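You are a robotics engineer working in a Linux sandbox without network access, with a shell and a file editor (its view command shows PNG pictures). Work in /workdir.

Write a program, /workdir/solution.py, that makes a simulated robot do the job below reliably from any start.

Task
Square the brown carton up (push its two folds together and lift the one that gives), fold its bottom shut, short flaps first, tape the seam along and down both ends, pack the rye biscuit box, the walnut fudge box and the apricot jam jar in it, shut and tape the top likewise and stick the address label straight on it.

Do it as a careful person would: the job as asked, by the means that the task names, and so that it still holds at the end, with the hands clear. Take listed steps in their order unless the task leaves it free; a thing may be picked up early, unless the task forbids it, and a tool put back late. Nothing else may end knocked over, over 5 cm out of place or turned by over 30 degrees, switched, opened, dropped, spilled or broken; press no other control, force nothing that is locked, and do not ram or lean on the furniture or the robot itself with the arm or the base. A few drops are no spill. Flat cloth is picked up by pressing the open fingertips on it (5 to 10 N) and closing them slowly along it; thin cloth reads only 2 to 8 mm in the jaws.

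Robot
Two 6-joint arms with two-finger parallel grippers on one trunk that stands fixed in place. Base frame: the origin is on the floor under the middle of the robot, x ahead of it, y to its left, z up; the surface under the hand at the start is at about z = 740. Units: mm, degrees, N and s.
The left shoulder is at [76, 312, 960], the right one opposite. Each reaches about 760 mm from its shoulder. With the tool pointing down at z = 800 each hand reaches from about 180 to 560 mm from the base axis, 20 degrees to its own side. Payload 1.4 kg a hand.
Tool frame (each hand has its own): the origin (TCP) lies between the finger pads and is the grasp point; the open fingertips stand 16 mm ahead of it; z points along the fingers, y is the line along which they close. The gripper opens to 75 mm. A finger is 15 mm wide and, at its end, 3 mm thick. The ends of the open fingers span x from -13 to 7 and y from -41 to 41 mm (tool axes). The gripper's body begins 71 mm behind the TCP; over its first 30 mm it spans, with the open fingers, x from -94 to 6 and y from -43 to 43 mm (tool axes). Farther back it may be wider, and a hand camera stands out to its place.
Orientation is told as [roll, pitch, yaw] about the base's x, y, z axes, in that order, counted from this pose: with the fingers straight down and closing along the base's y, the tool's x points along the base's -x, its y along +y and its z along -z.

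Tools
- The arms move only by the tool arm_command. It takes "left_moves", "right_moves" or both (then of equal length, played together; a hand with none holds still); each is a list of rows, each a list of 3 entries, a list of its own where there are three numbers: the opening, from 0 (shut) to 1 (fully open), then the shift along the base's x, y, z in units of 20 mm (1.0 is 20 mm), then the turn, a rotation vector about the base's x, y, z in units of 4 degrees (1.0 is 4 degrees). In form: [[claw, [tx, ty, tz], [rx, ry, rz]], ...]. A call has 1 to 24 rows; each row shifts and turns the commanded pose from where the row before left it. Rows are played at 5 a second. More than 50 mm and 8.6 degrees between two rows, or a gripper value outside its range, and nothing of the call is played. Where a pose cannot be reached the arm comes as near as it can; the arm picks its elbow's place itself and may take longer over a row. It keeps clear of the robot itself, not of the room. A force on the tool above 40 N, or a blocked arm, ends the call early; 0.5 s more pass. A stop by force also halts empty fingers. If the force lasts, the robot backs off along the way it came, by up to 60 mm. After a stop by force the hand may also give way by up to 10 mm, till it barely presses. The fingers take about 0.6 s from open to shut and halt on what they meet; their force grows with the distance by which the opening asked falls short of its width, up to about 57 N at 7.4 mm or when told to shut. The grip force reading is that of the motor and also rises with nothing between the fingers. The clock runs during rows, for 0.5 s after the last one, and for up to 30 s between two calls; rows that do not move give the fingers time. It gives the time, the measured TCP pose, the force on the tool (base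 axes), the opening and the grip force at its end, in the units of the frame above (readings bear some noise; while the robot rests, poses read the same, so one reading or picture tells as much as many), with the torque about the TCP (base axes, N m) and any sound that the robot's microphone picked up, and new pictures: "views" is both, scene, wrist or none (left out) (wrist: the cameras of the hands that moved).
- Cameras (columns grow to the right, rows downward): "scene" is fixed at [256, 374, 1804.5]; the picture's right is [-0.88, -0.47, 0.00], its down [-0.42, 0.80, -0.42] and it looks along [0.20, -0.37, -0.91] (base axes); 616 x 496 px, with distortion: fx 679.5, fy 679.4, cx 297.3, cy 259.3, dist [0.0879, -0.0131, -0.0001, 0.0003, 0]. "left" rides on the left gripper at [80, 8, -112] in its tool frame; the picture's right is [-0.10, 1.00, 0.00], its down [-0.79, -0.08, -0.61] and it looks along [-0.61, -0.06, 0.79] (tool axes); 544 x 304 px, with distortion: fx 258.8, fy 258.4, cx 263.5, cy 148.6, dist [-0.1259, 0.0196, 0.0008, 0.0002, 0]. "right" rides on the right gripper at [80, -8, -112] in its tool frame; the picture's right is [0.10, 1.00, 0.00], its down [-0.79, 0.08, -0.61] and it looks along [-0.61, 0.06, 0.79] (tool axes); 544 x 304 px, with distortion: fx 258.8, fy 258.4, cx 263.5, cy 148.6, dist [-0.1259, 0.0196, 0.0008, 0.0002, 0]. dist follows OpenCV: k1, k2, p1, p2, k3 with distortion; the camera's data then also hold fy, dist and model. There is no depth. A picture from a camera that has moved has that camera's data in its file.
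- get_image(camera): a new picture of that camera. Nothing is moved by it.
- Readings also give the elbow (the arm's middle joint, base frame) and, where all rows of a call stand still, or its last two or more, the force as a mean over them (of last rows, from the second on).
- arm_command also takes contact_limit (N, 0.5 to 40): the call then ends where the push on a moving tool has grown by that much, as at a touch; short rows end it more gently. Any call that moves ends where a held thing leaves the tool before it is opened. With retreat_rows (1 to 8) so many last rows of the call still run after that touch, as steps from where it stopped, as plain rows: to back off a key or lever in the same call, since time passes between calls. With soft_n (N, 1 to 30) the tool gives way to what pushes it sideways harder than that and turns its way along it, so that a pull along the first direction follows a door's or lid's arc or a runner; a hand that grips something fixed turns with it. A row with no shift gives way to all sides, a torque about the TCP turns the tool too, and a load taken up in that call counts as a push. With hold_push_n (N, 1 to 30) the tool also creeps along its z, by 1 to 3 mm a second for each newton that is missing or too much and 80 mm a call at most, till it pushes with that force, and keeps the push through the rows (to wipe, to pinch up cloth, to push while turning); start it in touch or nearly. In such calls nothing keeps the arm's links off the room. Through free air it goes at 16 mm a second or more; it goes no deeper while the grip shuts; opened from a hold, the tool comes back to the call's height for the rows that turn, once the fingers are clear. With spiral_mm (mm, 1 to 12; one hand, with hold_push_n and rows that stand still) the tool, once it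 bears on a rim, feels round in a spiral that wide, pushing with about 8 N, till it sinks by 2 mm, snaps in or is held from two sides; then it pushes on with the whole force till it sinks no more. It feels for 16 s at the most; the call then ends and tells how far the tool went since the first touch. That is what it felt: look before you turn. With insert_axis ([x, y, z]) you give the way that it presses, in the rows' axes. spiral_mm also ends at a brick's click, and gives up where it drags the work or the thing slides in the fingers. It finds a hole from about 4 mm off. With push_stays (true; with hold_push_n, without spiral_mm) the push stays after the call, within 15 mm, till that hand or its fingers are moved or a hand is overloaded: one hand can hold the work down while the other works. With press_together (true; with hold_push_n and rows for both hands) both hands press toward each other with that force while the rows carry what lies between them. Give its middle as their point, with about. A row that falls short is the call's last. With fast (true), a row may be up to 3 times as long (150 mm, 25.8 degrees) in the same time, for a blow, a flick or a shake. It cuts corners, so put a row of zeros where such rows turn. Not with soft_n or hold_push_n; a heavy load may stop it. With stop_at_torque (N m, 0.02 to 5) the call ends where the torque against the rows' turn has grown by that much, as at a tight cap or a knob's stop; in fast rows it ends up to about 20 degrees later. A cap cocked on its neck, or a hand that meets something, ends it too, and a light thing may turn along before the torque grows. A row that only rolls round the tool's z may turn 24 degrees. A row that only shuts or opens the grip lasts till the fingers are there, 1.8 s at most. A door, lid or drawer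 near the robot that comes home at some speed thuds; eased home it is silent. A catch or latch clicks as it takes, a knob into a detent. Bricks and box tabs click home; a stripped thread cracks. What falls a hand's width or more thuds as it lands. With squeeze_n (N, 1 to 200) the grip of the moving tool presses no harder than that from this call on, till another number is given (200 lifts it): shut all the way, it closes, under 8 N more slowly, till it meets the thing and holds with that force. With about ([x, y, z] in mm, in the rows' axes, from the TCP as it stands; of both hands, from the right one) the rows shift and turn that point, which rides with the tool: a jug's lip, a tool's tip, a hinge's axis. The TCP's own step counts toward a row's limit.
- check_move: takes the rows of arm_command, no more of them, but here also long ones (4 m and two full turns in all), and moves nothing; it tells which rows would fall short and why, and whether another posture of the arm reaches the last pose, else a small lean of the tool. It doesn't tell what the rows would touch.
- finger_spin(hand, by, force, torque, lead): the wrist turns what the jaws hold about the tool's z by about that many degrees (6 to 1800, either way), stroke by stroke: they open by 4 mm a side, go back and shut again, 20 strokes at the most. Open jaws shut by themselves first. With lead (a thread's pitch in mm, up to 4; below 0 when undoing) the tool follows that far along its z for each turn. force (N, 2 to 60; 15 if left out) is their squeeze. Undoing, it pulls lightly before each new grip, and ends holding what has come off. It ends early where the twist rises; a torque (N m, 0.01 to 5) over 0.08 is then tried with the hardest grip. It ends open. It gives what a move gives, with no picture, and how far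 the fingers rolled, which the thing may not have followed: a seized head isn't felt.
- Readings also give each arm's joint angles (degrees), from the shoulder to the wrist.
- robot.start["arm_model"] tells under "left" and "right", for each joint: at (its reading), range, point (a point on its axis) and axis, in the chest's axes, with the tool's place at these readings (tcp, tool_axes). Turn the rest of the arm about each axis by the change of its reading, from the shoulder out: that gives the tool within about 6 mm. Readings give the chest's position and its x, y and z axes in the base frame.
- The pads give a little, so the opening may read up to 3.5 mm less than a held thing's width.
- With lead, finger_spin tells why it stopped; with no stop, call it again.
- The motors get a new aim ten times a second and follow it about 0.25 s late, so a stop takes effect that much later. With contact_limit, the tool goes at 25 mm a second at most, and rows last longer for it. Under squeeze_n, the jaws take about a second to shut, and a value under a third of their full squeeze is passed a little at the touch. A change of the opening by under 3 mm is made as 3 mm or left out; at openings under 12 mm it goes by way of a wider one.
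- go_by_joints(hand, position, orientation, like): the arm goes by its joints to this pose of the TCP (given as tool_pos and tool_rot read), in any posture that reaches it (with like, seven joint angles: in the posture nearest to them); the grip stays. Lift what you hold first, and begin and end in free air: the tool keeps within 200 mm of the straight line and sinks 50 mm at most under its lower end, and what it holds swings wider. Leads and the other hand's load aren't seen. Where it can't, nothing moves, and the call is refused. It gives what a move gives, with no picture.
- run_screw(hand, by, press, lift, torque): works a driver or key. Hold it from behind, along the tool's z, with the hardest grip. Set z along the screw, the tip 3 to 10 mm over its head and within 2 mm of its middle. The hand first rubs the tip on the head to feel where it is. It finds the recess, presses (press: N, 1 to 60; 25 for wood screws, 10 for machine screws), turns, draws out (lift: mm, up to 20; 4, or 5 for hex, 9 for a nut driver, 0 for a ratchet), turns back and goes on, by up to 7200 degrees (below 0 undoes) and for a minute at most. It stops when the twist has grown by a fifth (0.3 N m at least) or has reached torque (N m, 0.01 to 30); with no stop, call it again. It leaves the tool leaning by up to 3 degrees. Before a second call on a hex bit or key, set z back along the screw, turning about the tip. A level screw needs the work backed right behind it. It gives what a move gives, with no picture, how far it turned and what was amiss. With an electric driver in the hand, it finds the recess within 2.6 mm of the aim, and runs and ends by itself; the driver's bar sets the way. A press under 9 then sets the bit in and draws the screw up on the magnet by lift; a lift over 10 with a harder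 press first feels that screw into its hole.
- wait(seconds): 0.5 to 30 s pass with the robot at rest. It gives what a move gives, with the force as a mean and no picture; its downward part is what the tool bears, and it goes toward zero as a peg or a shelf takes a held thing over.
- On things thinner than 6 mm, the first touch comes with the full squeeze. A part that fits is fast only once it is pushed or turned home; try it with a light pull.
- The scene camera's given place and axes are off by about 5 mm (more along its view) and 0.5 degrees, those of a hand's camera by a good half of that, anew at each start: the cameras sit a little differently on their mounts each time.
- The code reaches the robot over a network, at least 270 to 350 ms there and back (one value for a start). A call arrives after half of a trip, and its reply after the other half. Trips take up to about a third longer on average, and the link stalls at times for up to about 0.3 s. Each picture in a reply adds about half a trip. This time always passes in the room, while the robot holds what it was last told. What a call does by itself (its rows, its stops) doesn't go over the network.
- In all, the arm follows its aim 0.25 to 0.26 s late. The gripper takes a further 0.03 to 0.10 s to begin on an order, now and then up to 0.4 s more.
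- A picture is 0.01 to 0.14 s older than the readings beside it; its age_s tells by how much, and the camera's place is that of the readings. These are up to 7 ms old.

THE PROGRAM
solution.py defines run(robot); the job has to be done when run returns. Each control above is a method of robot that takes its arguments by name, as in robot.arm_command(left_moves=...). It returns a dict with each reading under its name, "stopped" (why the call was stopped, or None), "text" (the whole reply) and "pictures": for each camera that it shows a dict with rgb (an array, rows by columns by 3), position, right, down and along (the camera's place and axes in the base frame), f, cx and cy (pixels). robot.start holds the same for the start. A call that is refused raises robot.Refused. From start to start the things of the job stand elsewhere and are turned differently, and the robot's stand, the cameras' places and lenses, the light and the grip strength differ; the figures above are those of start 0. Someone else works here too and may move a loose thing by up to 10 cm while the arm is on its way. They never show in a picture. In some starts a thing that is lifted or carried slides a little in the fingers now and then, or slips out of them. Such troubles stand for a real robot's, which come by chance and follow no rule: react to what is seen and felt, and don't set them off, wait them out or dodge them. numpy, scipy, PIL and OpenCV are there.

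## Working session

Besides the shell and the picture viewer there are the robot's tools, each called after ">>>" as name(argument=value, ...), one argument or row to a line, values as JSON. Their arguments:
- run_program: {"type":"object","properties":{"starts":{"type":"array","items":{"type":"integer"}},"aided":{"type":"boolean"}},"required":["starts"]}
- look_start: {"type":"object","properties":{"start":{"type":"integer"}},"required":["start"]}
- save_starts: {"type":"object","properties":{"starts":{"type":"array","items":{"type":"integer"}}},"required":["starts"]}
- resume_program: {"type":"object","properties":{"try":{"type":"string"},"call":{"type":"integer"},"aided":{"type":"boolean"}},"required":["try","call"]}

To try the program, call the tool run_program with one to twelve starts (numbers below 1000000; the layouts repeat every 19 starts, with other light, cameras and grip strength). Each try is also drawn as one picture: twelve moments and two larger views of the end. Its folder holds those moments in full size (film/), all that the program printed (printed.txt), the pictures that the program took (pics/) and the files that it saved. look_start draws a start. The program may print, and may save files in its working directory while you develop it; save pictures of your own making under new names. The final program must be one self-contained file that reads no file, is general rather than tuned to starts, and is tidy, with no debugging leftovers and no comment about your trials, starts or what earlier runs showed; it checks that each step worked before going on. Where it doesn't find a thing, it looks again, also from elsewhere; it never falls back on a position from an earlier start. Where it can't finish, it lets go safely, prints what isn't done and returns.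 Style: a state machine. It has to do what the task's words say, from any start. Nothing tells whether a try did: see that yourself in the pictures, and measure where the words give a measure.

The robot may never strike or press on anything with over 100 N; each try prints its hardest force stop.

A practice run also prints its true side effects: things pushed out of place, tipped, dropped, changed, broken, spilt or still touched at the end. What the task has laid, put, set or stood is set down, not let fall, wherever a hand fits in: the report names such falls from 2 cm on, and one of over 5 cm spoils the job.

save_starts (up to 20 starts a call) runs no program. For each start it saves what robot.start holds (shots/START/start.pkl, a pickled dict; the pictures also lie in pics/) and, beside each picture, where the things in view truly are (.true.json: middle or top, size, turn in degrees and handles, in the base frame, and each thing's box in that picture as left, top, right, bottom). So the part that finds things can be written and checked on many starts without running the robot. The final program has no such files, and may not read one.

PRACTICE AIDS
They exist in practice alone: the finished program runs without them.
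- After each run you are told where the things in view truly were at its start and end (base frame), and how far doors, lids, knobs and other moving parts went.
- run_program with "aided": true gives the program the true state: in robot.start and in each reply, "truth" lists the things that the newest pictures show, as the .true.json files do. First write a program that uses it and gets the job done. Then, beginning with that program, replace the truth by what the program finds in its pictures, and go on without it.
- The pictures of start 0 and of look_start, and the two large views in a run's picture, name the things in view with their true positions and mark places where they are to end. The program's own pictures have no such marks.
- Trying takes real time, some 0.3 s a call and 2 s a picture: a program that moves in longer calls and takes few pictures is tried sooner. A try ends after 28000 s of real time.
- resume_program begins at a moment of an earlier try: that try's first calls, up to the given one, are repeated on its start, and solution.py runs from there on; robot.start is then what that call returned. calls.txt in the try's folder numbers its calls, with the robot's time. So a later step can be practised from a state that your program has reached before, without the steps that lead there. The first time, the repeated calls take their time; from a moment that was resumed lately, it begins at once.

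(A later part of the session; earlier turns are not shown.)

```bash
cd /workdir; sed -n 598,900p src/d_job.py
```

```text
        near, far, left, right = self.world[self.end][4:]
        out = -12 - FLAP * sin(max(left, right, 0))
        for hand, pose in rim.spreading(out, 125).items():
            self.travel(hand, pose)
        self.check_there(self.end, *HANDS)
        arms.together([rim.spreading(out, 78)], step=12, learn=.7)
        arms.together([rim.spreading(*step) for step in ((0, 75), (20, 72, 3.5), (40, 64, 4), (-5, 75), (-5, 125))], step=8)
        self.set_flaps(near, far, -8, -8)
        return 'pick_goods' if self.end == 'top' else 'fold_short'

    def fold_short(self):
        """Creases the near flap, folds the far one, lays the near one down and leaves the right hand on both."""
        arms = self.arms
        self.view_carton((8, 8, 6, 6, 3, 3, 5, 5))
        rim = self.rim()
        left, right = self.world[self.end][6:]
        for hand, pose in rim.folding_near(0, 24).items():
            self.travel(hand, pose)
        self.check_there(self.end, *HANDS)
        arms.together([rim.folding_near(0, 2)], step=6, learn=.7)
        for angles in ((6, 14), (24, 34), (46, 58), (76, 94)):
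            arms.together([rim.folding_near(angle) for angle in angles], step=8, learn=.5)
        arms.untrim()
        arms.move(left=[rim.on_near(angle, effort=ramp(angle, 50, 95)) for angle in (75, 55, 40)]
                  + [rim.behind_near(16, 30), rim.behind_near(12)], step=12, learn=.7)
        arms.move(right=rim.on_far(0, 60, 0, 27), step=12, learn=.7)
        arms.together([rim.folding_far(0, 8), rim.folding_far(0, 2)], step=4, learn=.6)
        for angles in ((6, 14), (24, 34), (46, 58), (76, 92)):
            arms.together([rim.folding_far(angle) for angle in angles], step=8, learn=.3)
        arms.untrim()
        arms.move(left=[rim.behind_near(12), rim.behind_near(12, 35), rim.on_creased(45, 6)],
                  right=rim.folding_far(92)['right'], step=12, learn=.7)
        arms.move(left=[rim.on_creased(angle) for angle in (55, 70, 85, 94)], step=8)
        arms.move(right=[rim.on_far(90, 63, -32, 0, grip) for grip in (.6, .7, .8, .9, 1)], step=6, learn=.6)
        arms.move(right=[rim.fork(-4, 12, 6), rim.fork(-8, 0, 10)], step=6)
        arms.move(left=rim.on_creased(80, 30), step=8)
        self.set_flaps(95, 95, left, right)
        return 'fold_long'

    def look_at_carton(self, spread):
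        if not self.look(self.end, spread, self.shots('scene', 'left')):
            raise Trouble('the carton is not to be seen')
        return self.rim()

    def fold_long(self):
        """Bends the left flap over the short ones, and then folds the right one."""
        arms, rim = self.arms, self.rim()
        arms.move(left=[Pose(rim.at(150, 40, 70), None, .6), rim.pinch_left(-8, .6, 60)], step=20, learn=.6)
        rim = self.look_at_carton((10, 10, 5, 5, 6, 6, 3, 3))
        near, far, left, _ = self.world[self.end][4:]
        if min(near, far) < 80:
            raise Trouble('a short flap is not down')
        arms.move(left=[rim.pinch_left(left, .6, back, 0) for back in (40, 0)], step=10, learn=.6)
        arms.move(left=[Pose(None, None, grip) for grip in (.3, 0, 0, 0)])
        if not 1 < arms.gap('left') < 8:
            raise Trouble('the left flap is not in the fingers')
        for angles in ((0, 10, 20), (30, 40, 48)):
            arms.move(left=[rim.pinch_left(angle) for angle in angles], step=8, swing=4, learn=.6)
        arms.move(left=rim.pinch_left(28), step=8, swing=4)
        arms.jaws('left', .3)
        arms.move(left=[rim.pinch_left(28, .3, 45), Pose(rim.at(130, 105, 75), rim.on_left(0).R, 0), rim.on_left(14, 12)],
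                  step=15, learn=.7)
        arms.move(left=[rim.on_left(angle, 1, force) for angle, force in ((24, 1), (40, 4), (56, 6), (73, 6), (90, 8))], step=7)
        arms.move(left=rim.on_left(90, 2, 24), step=6)
        arms.move(right=[rim.fork(40), Pose(rim.at(0, -70, 115), rim.from_right(55)),
                         Pose(rim.at(25, -150, 110), rim.on_right(60).R, 0), rim.on_right(-12, 25)], step=20, learn=.6)
        arms.move(right=rim.on_right(-8), step=6, learn=.6)
        for angles in ((0, 12), (25, 40), (55, 70), (88,)):
            arms.move(right=[rim.on_right(angle) for angle in angles], step=8, learn=.4)
        arms.untrim()
        arms.move(right=rim.on_right(90, force=13), step=6)
        arms.move(left=[rim.on_left(*step) for step in ((90, 2, 5), (65, 2, 2), (40, 8), (35, 35))]
                  + [Pose(rim.at(135, 50, 95), rim.holding(0).R, .8)], step=12, learn=.6)
        self.set_flaps(90, 90, 45, 90)
        return 'hold_flaps'

    def refold(self):
        """Lays the right flap down again after the long flaps have sprung up."""
        arms, rim, (left, right) = self.arms, self.rim(), self.world[self.end][6:]
        self.travel('left', Pose(rim.at(135, 50, 95), rim.holding(0).R, .8))
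        self.travel('right', rim.on_right(right - 8, 25))
        arms.move(right=[rim.on_right(angle) for angle in np.linspace(right - 8, 88, 4)], step=8)
        arms.untrim()
        arms.move(right=rim.on_right(90, force=13), step=6)
        self.set_flaps(90, 90, left, 90)
        return 'hold_flaps'

    def hold_flaps(self):
        """Sets the left hand's open fingers on both long flaps, which frees the right hand."""
        arms, rim = self.arms, self.look_at_carton((6, 6, 3, 3, 3, 3, 8, 2))
        arms.move(left=[rim.holding(z, 0, o) for z, o in ((80, 28), (52, 20))], step=12, learn=.7)
        arms.move(left=[rim.holding(*step) for step in ((42, 1, 11), (30, 4, 4), (16, 7, 0), (2, 18, 0))], step=6)
        arms.move(right=[rim.on_right(90, 5, 0), rim.on_right(85, 70, 0)], step=12)
        if arms.pose('left').p[2] > rim.holding(10).p[2]:
            raise Trouble('the long flaps do not go down')
        self.set_flaps(90, 90, 89, 89)
        return 'fetch_gun'

    # ------------------------------------------------------------ taping

    def look_at_gun(self):
        middle = vec(*self.world['gun'][:2], TABLE + 30)
        for eye in ((-30, 20, 290), (-110, -60, 260), (40, 90, 280)):
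            if self.look('gun', (12, 12, 8), [self.view_from('right', middle + eye, middle), self.world.shoot('scene')]):
                return self.world['gun']
        raise Trouble('the tape gun is not to be seen')

    def gun_room(self, places):
        """The room that the gun and the hand that turns it have at these places, and the hand's best pitch."""
        blocks = self.world.blocks('gun')
        middles = np.array([roller + GUN_BALLS[:, :3] @ axes.T for roller, axes in map(lying_gun, places)])
        clear = (distances(middles, blocks + [PLATFORM]) - GUN_BALLS[:, 3]).min(1)
        spare, pitch = max((room([{'right': gun_pinch(place, pitch, lift, .7)} for place in places[::3] for lift in (0, 70)],
                                 blocks, enough=12) - abs(pitch) / 10, pitch) for pitch in (0, 15, 30, -15))
        return min(spare, clear[1:].min() + 4), pitch

    def choose_rest(self, home):
        """Where the gun is to lie between its uses, turned so that the hand can take it as taping needs."""
        blocks = self.world.blocks('gun')

        def merit(place):
            held = [{'right': gun_grip(*lying_gun(place, lift), .7)} for lift in (0, 120)]
            spare = min(room(held, blocks, enough=12), place[0] - self.table_edge() - 30)
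            if spare > -5:
                spare = min(spare, self.gun_room(gun_turning(home, place))[0])
            return spare - norm((place - home) / (25, 25, 25))

        best = max((home * (1, 1, 0) + step for step in product((-60, -20, 30), (-70, -20, 20), (45, 65, 85))), key=merit)
        return max([best] + [best + sign * step for step in np.diag((20., 20, 10)) for sign in (1, -1)], key=merit)

    def grip_gun(self, pose_at):
        """Comes down on the handle and takes it with the hardest grip."""
        arms = self.arms
        self.travel('right', pose_at(75))
        arms.move(right=pose_at(40), step=15, learn=.8)
        self.check_there('gun', 'right')
        if arms.move(right=pose_at(0), step=5, contact_limit=14):
            raise Trouble('the fingers came down on the tape gun')
        arms.move(right=pose_at(0), learn=.8)
        arms.move(right=[pose_at(0)._replace(grip=grip) for grip in (.5, .3, 0, 0, 0)], squeeze_n=200)
        if not 15 < arms.gap('right') < 30:
            raise Trouble('the handle of the tape gun is not in the fingers')

    def lay_gun(self, place):
        """Turns the gun on the table into that place."""
        arms, start = self.arms, self.world['gun']
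        way = gun_turning(start, place)
        pitch = self.gun_room(way)[1]
        self.grip_gun(lambda lift: gun_pinch(start, pitch, lift, .7))
        if self.gun_home is None:
            self.gun_home = start
        arms.move(right=[gun_pinch(at, pitch, 18) for at in way], step=10, swing=5, learn=.5)
        arms.move(right=gun_pinch(place, pitch, 2), step=5)
        arms.jaws('right', .7)
        self.world.put('gun', place, 1)
        arms.move(right=gun_pinch(place, pitch, 80, .7), step=15)

    def turn_gun(self):
        place = self.look_at_gun()
        self.gun_rest = self.choose_rest(place)
        self.lay_gun(self.gun_rest)
        return 'spread'

    def return_gun(self):
        off = self.look_at_gun() - self.gun_home
        if norm(off[:2]) < 18 and abs(off[2]) < 12:
            self.tick('put the tape gun back')
            return 'take_label'
        self.tries['returned'] += 1
        if self.tries['returned'] > MOST_FAILURES:
            return 'take_label'
        self.lay_gun(self.gun_home)
        return 'return_gun'

    def fetch_gun(self):
        arms, place = self.arms, self.look_at_gun()
        if norm(place - self.gun_rest) > 25:
            self.lay_gun(self.gun_rest)
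            place = self.look_at_gun()
        self.grip_gun(lambda lift: gun_grip(*lying_gun(place, lift), .7))
        self.world.forget('gun')
        arms.load['right'] = gun_balls()
        arms.move(right=gun_grip(*lying_gun(place, 170)), step=15)
        return 'tape'

    def look_at_roller(self):
        """By how much the roller is off the place that the hand's reading gives, in the gun's axes."""
        view = self.world.shoot('left')
        self.world.loosen(self.end, (3, 3, 1.5, 1, 1, 1, 1, 1))
        self.world.observe(view, [self.end])
        roller, axes = held_gun(self.arms.pose('right'))
        slips = np.array(list(product(range(-14, 31), [0], range(-32, 33))))

        def tape_at(lengths, widths):
            points = slips[:, None] + np.array(list(product(lengths, [-8], widths)))
            return view.share('roll', roller + points @ axes.T)

        lengths, widths = range(-24, 5, 4), range(-22, 23, 4)
        match = tape_at(lengths, widths) - tape_at(lengths, (-31, -27, 27, 31)) - tape_at((9, 12, 15), widths) / 2
        slip = slips[match.argmax()] if match.max() > .3 else None
        if (slip is None or abs(slip[2]) > 24) and self.tries['failed', 'tape', self.end] < 2:
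            raise Trouble('the tape gun has slipped in the fingers')
        return vec(8, 0, 0) if slip is None else slip

    def tape(self):
        """Runs the tape up the far wall, along the seam and down the near wall, and cuts it there."""
        arms, rim, slip = self.arms, self.rim(), np.zeros(3)

        def along(steps, shares=(0, .7, 0), **options):
            arms.move(right=[rim.taping(*step, slip=slip) for step in steps], **options)
            roller, axes = held_gun(arms.pose('right'))
            miss = (rim.at(steps[-1][0], 0, steps[-1][1]) - roller - axes @ slip) @ rim.axes
            arms.trim['right'] = at_most(arms.trim['right'] + rim.way(*miss * shares), 22)

        def unroll(*stretches, **options):
            """Tells whether the tape came off the roll over each of the stretches, in one piece."""
            whole = True
            for steps in stretches:
                arms.heard = ''
                along(steps, **options)
                whole &= 'rip' in arms.heard and 'snap' not in arms.heard
            return whole

        self.travel('right', rim.taping(-140, 50, 12))
        along([(-137, 28, 12)], (.8, .8, .8), step=10)
        slip, rim = self.look_at_roller(), self.rim()
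        along([(-135, -15, 12)], (.7, .7, .7), step=12)
        along([(-128, -58, 12)], (.6, .8, .6), step=8)
        along(TAPE_START[:1], step=4, rest=2)
        along(TAPE_START[1:2], step=4)
        whole = unroll(TAPE_START[2:6], shares=(0, 1, 0), step=5) & unroll(TAPE_START[6:8], step=6)
        if not unroll(TAPE_START[8:], step=8):
            raise Trouble('the tape did not unroll')
        arms.untrim('left')
        arms.move(left=[rim.holding(30), Pose(rim.holding(80).p + rim.way(35, 30, 0)), rim.holding_aside(45)], step=15, learn=.8)
        arms.move(left=[rim.holding_aside(8), rim.holding_aside(3, 16)], step=6)
        whole &= unroll(TAPE_END[:1], TAPE_END[1:2], TAPE_END[2:4], TAPE_END[4:8], TAPE_END[8:], step=7, swing=5)
        arms.heard = ''
        along(TAPE_CUT, step=6, swing=4)
        along([(145, -50, 36)], step=15)
        arms.shift('left', rim.way(0, 70, 60), step=15)
        self.park('left')
        along([(155, 60, 25)], step=15)
        self.taped = whole and 'snap' in arms.heard
        return 'put_gun_down'

    def set_gun_down(self):
        arms, place = self.arms, self.gun_rest
        if arms.load['right']:
            self.travel('right', gun_grip(*lying_gun(place, 130)))
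            arms.move(right=gun_grip(*lying_gun(place, 60)), step=15, learn=.8)
            arms.move(right=gun_grip(*lying_gun(place, -4)), step=5, rest=1, contact_limit=13)
            arms.untrim('right')
            arms.move(right=arms.pose('right')._replace(grip=0))
            arms.jaws('right', .7)
            arms.load['right'] = ()
            arms.move(right=gun_grip(*lying_gun(place, 100), .7), step=15)
        self.world.put('gun', place, 1)

    def put_gun_down(self):
        self.set_gun_down()
        return 'check_seam'

    def regrip_gun(self):
        """Lays the gun down to take it afresh, while the left hand goes on holding the flaps."""
        arms, rim = self.arms, self.rim()
        self.set_gun_down()
        if norm(arms.pose('left').p - rim.holding(2).p) < 25:
            return 'fetch_gun'
        arms.shift('left', Z * 70, step=15)
        return 'check_seam'

    def check_seam(self):
        """Looks whether the flaps stay shut; if the strip did not come off whole, another one is laid."""
        self.view_carton((8, 8, 3, 3, 1, 1, 8, 8))
        rim, taped, self.taped = self.rim(), self.taped, False
        if min(self.world[self.end][6:]) < 64:
            raise Trouble('the flaps sprang open again')
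        self.tries['taped', self.end] += 1
        if not taped and self.tries['taped', self.end] < 3:
            self.set_flaps(90, 90, 90, 90)
            self.travel('left', rim.holding(50))
            self.arms.move(left=[rim.holding(10), rim.holding(2, 18)], step=6)
            return 'fetch_gun'
        self.set_flaps(90, 90, 90, 90)
        self.tick(f'fold and tape the {self.end}')
        return 'turn_over' if self.end == 'bottom' else 'return_gun'

    # ------------------------------------------------------------ turning over and packing

    def swing_over(self, start, end, height):
        """Lifts the carton between two fingertips off its middle, so that it swings a quarter turn, and sets it down.

        start and end are each a rim, the fingertips' place along its seam and their height.
        """
        arms, (rim, s, z), (goal, end_s, end_z) = self.arms, start, end
        arms.together([rim.between(s, z, 22)], step=15, learn=.9)
        arms.together([rim.between(s, z), rim.between(s, z, 0, 18)], step=5, rest=1)
        arms.together([rim.between(s, height, 0, 18, .45)], step=6, rest=2)
        arms.together([goal.between(end_s + 30, height, 0, 18, .45)], step=10)
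        arms.together([goal.between(end_s, end_z, 0, 18)], step=6)
        arms.together([goal.between(end_s, end_z), goal.between(end_s, end_z, 25)], step=8)
```

```bash
cd /workdir; sed -n 900,1193p src/d_job.py
```

```text
    def turn_over(self):
        arms, world, rim = self.arms, self.world, self.rim()
        self.place = self.choose_place('top')
        blocks = world.blocks('bottom')

        def merit(shift):
            goal = Rim('top', *(self.place + shift))
            clear = distances(scatter(MODELS['top'](*(self.place + shift), 0, 0, 0, 0, 0)), blocks).min()
            return min(room([goal.between(8, 843, 25), goal.between(-29, 886, 25)], blocks, enough=15), clear - 20) - norm(shift) / 8

        shift = max(product((0, -20, -40), (0, 20, 40, 60, -20), (0,)), key=merit)
        goal = Rim('top', *(self.place + shift))
        for hand, pose in rim.between(45, 940, 40).items():
            self.travel(hand, pose)
        self.check_there(self.end, *HANDS)
        self.swing_over((rim, 45, 860), (goal, -29, 886), 945)
        self.swing_over((goal, 8, 843), (goal, 0, 838), 900)
        arms.together([goal.between(0, 960, 40)], step=20)
        world.forget('bottom')
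        self.end = 'top'
        world.put('top', (*(self.place + shift), rim.skew, 0, 0, 0, 0), 1)
        return 'place_carton'

    def goods_stance(self, name, places, leans=(0,)):
        """The most room that the left hand can have on one of the goods at these places, and how it stands for it."""
        blocks = self.world.blocks(name)

        def merit(swing, lean):
            azimuth = wrap(places[0][2] + swing)
            steps = [{'left': goods_grip(name, place, swing, lean, lift)} for place in places for lift in (0, 80)]
            return room(steps, blocks, enough=15) - abs(azimuth + 10) / 45 - lean / 15 - (lean * sin(azimuth)) ** 2 / 50

        swings = np.arange(-90, 91, 15) - places[0][2] if name == JAR else (0, 180)
        return max((merit(*stance), *stance) for stance in product(swings, leans))

    def grip_goods(self, name, *stance):
        """Comes down on one of the goods and takes it; gives its place."""
        arms, world, place = self.arms, self.world, self.world[name]
        self.travel('left', goods_grip(name, place, *stance, 80))
        if not self.look(name, (4, 4, 3), self.shots('left', 'scene')):
            self.look_at_goods(name)
            self.travel('left', goods_grip(name, place, *stance, 80))
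        off = vec(*(world[name] - place)[:2], 0 if name == JAR else wrap(world[name][2] - place[2], 180))
        if norm(off) > 15:
            raise Trouble(f'the {name} is not where it was')
        place = place + off
        arms.move(left=goods_grip(name, place, *stance, 45), step=15, learn=.8)
        if arms.move(left=goods_grip(name, place, *stance), step=5, contact_limit=10):
            raise Trouble(f'the fingers came down on the {name}')
        arms.jaws('left', 0, squeeze_n=30)
        self.check_held(name)
        return place

    def check_held(self, name):
        if not -10 < self.arms.gap('left') - GOODS[name][1] < 12:
            raise Trouble(f'the {name} is not in the fingers')

    def shift_goods(self, name, spare):
        """Takes one of the goods just over the table to a free place nearby, where spare(place) is ample."""
        arms, start = self.arms, self.look_at_goods(name)
        blocks = self.world.blocks(name) + [PLATFORM]

        def merit(shift):
            clear = [distances(scatter(MODELS[name](*at)), blocks).min() for at in np.linspace(start, start + shift, 5)]
            least = min(spare(start + shift), clear[-1] - 12, start[0] + shift[0] - self.table_edge() - 20, 15)
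            if least > -5:
                least = min(least, self.goods_stance(name, [start + shift])[0] + 6)
            return least - norm(shift) / 30 - 5 * max(min(clear[0] - 2, 10) - min(clear), 0)

        shift = max(product(range(-30, 91, 30), range(0, 181, 30), (0,) if name == JAR else (-25, 0, 25)), key=merit)
        _, *stance = self.goods_stance(name, [start, start + shift], (0, 6, 12, 20, 30))
        start = self.grip_goods(name, *stance)
        arms.move(left=[goods_grip(name, at, *stance, 10, 0) for at in (start, start + shift)], step=12, learn=.6)
        self.world.put(name, start + shift, 1)
        arms.move(left=goods_grip(name, start + shift, *stance, 0, 0), step=5)
        self.check_held(name)
        arms.jaws('left', 1)
        arms.shift('left', Z * 80, step=15)

    def lies_inside(self, name):
        """Whether the colour of one of the goods shows where it belongs in the carton."""
        rim = self.rim()
        self.travel('left', rim.inside(60, 0, 990, 70)._replace(grip=1))
        view = self.world.shoot('left')
        self.world.aim(view)
        s, o = WAYS_IN[name][-1][:2]
        spots = [rim.at(s + along, o + across, -68) for along in range(-20, 31, 4) for across in range(-32, 33, 4)]
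        return view.share(COLOURS[name], np.array([spots]))[0] > (.3 if name == JAR else .05)

    def next_goods(self):
        return next((name for name in GOODS if f'pack the {name}' in self.todo), None)

    def pick_goods(self):
        """Lifts the next of the goods, unless it has slipped into the carton."""
        arms, name = self.arms, self.next_goods()
        if name is None:
            return 'fold_short'
        self.park('right')
        if self.tries['lifted', name] and self.lies_inside(name):
            return self.packed(name)
        spare, *stance = self.goods_stance(name, [self.look_at_goods(name)])
        if spare < 0 and self.tries['shifted', name] < 2:
            self.tries['shifted', name] += 1
            self.shift_goods(name, lambda place: 15)
            return 'pick_goods'
        place = self.grip_goods(name, *stance)
        self.picked_at = hand = goods_grip(name, place, *stance, 0, 0)
        arms.load['left'] = [(*((vec(*place[:2], TABLE + 20) + heading(place[2]) * along - hand.p) @ hand.R), 34)
                             for along in ((0,) if name == JAR else (-35, 0, 35))]
        arms.move(left=goods_grip(name, place, *stance, 90, 0), step=15)
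        self.tries['lifted', name] += 1
        return 'pack'

    def pack(self):
        """Sets what the left hand holds down in the carton."""
        arms, name = self.arms, self.next_goods()
        if not arms.load['left']:
            return 'pick_goods'
        way = [self.rim().inside(*step) for step in WAYS_IN[name]]
        self.travel('left', way[0], name, step=25)
        self.check_there('top')
        arms.move(left=way[:-2], step=12, learn=.7)
        if arms.move(left=way[-2:], step=5, contact_limit=16) and arms.pose('left').p[2] > way[-1].p[2] + 50:
            raise Trouble(f'the {name} does not go in')
        self.check_held(name)
        arms.jaws('left', (arms.gap('left') + 10) / OPENING)
        arms.load['left'] = ()
        arms.move(left=[pose for pose in way[::-1] if pose.p[2] > arms.pose('left').p[2] - 15], step=15)
        return self.packed(name)

    def packed(self, name):
        self.world.forget(name)
        self.tick(f'pack the {name}')
        return 'pick_goods'

    # ------------------------------------------------------------ labelling

    def shows_paper(self, views, sheet):
        spots = sheet.mid + (np.array(list(product((-.7, 0, .7), repeat=3))) * sheet.half) @ sheet.axes.T
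        for view in views:
            self.world.aim(view)
        return max(view.share('white', spots[None])[0] for view in views) > .25

    def take_label(self):
        """Pinches the label's free end and peels it off the feeder."""
        arms, world = self.arms, self.world
        self.park('left')
        middle = vec(*world['feeder'][:2], TABLE + 75)
        view = self.view_from('right', middle + (-130, -40, 190), middle)
        if not self.look('feeder', (8, 8, 4), [view, world.shoot('scene')]):
            raise Trouble('the label feeder is not to be seen')
        if not self.shows_paper([view], MODELS['feeder'](*world['feeder'])[1]):
            raise Trouble('there is no label on the feeder')
        blocks = world.blocks('feeder')
        dip = max(range(25, 56, 5), key=lambda dip: room(
            [{'right': pose} for pose in peeling(*world['feeder'], dip)], blocks, enough=10) - dip / 8)
        self.travel('right', peeling(*world['feeder'], dip)[0])
        self.look('feeder', (3, 3, 1), self.shots('right'))
        way = peeling(*world['feeder'], dip)
        arms.move(right=way[1], step=8, learn=.9)
        arms.move(right=way[2], step=6, learn=.7)
        arms.move(right=way[3:6], step=4, rest=3, squeeze_n=200)
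        arms.move(right=way[6:], step=8)
        arms.load['right'] = [(-3 + 35 * side, 0, 100 - 15 * side, 14) for side in (-1, 0, 1)]
        return 'lay_label'

    def lay_label(self):
        """Lines the label up over the right flap, lays it down from its far end on, and lets go of it."""
        arms, world, rim = self.arms, self.world, self.rim()
        azimuth, dip, free = rim.seam - 180, 25, 92
        tips = rim.at(-52, LABEL_ASIDE, 16) - heading(azimuth, dip + 9) * free
        self.travel('right', label_pinch(tips + Z * 15, azimuth, dip))
        self.view_from('left', rim.at(-20, 110, 220), rim.at(0, LABEL_ASIDE, 20))
        for _ in range(2):
            arms.move(right=label_pinch(tips, azimuth, dip), step=8, learn=.9)
            hand = arms.pose('right')
            held = hand.p + hand.R @ vec(-3, 0, 16)
            world.put('label', (*(held + heading(azimuth, dip + 9) * free), azimuth, dip + 9), 1)
            world.loosen('top', (3, 3, 1.5, 1, 1, 1, 1, 1))
            views = self.shots('scene', 'left')
            for view in views:
                world.observe(view, ['top'])
            if not (self.look('label', (6, 6, 6, 4, 5), views) or self.shows_paper(views[1:], MODELS['label'](*world['label'])[0])):
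                world.forget('label')
                arms.load['right'] = ()
                raise Trouble('the label is not in the fingers')
            rim, (*end, pointing, _) = self.rim(), world['label']
            swing = wrap(rim.seam - 180 - pointing)
            span = rot(Z, swing) @ (held - end)
            azimuth, tips = azimuth + swing, rim.at(-52, LABEL_ASIDE, 16) + span
        world.forget('label')
        arms.load['right'] = ()
        self.tries['label laid'] += 1
        free, slope = np.hypot(span @ rim.a, span[2]), atan2(span[2], span @ rim.a)
        arms.move(right=label_pinch(tips, azimuth, dip), learn=.7)
        arms.move(right=[label_pinch(rim.at(free * cos(t) - 52, LABEL_ASIDE + span @ rim.d, 2 + free * sin(t)), azimuth, dip)
                         for t in np.linspace(slope, 7, 6)], step=4)
        self.travel('left', rim.on_label(-42, 40))
        arms.move(left=rim.on_label(-42, 12), step=10, learn=.9)
        arms.move(left=rim.dabbing(-42) + rim.dabbing(-24) + rim.dabbing(-6)[:-1], step=12)
        tips = rim.at(free - 53, LABEL_ASIDE + span @ rim.d, 2 + free * sin(7))
        arms.move(right=label_pinch(tips, azimuth, dip, 14), rest=2)
        arms.move(right=[label_pinch(tips + rim.way(*by), azimuth, dip, 14) for by in ((30, 0, 0), (90, -60, 50))], step=6)
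        arms.move(left=rim.on_label(-6, 12))
        return 'press_label'

    def press_label(self):
        arms, world, rim = self.arms, self.world, self.rim()
        for aside in (0, -22, 22):
            arms.move(left=[pose for s in (-42, -24, -6, 12, 29, 45) for pose in rim.dabbing(s, aside)], step=15)
        arms.move(left=rim.on_label(40, 80), step=15)
        self.park('left')
        views = self.view_carton((4, 4, 2, 1, 1, 1, 1, 1))
        rim = self.rim()
        world.put('label', (*rim.at(-52, LABEL_ASIDE, 2.5), rim.seam - 180, 0), 1)
        seen = self.look('label', (8, 6, .5, 4, 2), views)
        *_, pointing, dip = world['label']
        world.forget('label')
        if not seen or abs(dip) > 4:
            raise Trouble('the label does not lie flat')
        if abs(wrap(pointing - rim.seam, 180)) < 6:
            self.tick('stick the label on')
        return 'stop'

    def find_label(self):
        return 'lay_label' if self.arms.load['right'] else 'press_label' if self.tries['label laid'] else 'take_label'

    # ------------------------------------------------------------ when a step has failed

    def draw_back(self, hand):
        """Takes the hand off what it works on; what it carries stays in it."""
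        arms = self.arms
        arms.untrim(hand)
        p, R, grip, _ = arms.pose(hand)
        if arms.gap(hand) < 8 and self.failed != 'lay_label':
            arms.load[hand] = ()
        if norm(p - self.parks[hand].p) > 30 and p[2] < 1020:
            back = 0 if arms.load[hand] else -R[:, 2] * 45
            up = Z * np.clip(1020 - p[2], 0, 180 if arms.load[hand] else 70)
            with suppress(Blocked):
                arms.move(**{hand: Pose(p, R, 0 if arms.load[hand] else min(grip + .2, 1))}, rest=2)
            for to in (p + back, p + back + up):
                with suppress(Blocked):
                    arms.move(**{hand: Pose(to, R)}, step=12)

    def recover(self):
        for hand in ('right',) if self.failed in ('fetch_gun', 'tape', 'regrip_gun') else HANDS:
            self.draw_back(hand)
        if self.failed == 'recover' or self.tries['failed', self.failed, self.end] > MOST_FAILURES:
            return 'stop'
        return RETRY.get(self.failed, self.failed)

    def find_carton(self):
        """Finds out whether the carton is flat, lies open or stands, and where."""
        world = self.world
        known = {name: world[name] for name in CARTONS if name in world.slots}
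        last = next((world[name] for name in CARTONS if name in world.things), known.get('lying carton', known['flat carton']))
        self.park(*HANDS)
        world.forget(*CARTONS)
        upright = (14, 14, 5, 4, 3, 3, 8, 3)
        if TASKS[0] in self.todo:
            guesses = [('flat carton', last[:3], (12, 12, 5))]
            guesses += [('lying carton', (*last[:3], angle, 0), (12, 12, 5, 10, 8)) for angle in (30, 60, 88)]
            if self.failed in ('stand_up', 'place_carton'):
                guesses.append(('bottom', (*self.place, 0, 0, 0, 0, 0), upright))
        elif TASKS[1] not in self.todo and not self.tries['seen', 'top']:
            guesses = [('bottom', known['bottom'], (14, 14, 5, 2, 1, 1, 1, 1)), ('top', (*self.place, 0, 0, 0, 0, 0), upright)]
        else:
            guesses = [(self.end, (*last[:3], *angles), (14, 14, 6, 6, 12, 12, 10, 10)) for angles in (
                (0, 0, 0, -5, -5), (-20, 0, 0, -5, -5), (0, 45, 45, -5, -5), (0, 88, 88, 50, 50), (0, 90, 90, 88, 88))]
        middle, views = vec(430, 30, 800), self.shots('scene')
        world.fixed, fixed = world.fixed + [block(middle, (400, 500, 260))], world.fixed
        try:
            views += [self.view_from(hand, middle + vec(-90, 190 * SIDE[hand], 300), middle) for hand in HANDS]
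            self.park(*HANDS)
        finally:
            world.fixed = fixed
        return self.tell_carton(guesses, views)

    def stop(self):
        """Sets down what the hands hold, and takes them clear."""
        arms, spot = self.arms, self.picked_at
        if arms.load['left']:
            self.travel('left', spot._replace(p=spot.p + Z * 70), self.next_goods())
            arms.move(left=spot, step=5, contact_limit=12)
            arms.jaws('left', 1)
            arms.load['left'] = ()
        if arms.load['right'] and arms.gap('right') > 8:
            self.set_gun_down()
        for hand in HANDS:
            self.draw_back(hand)
        self.park(*HANDS)
        return 'done'
```

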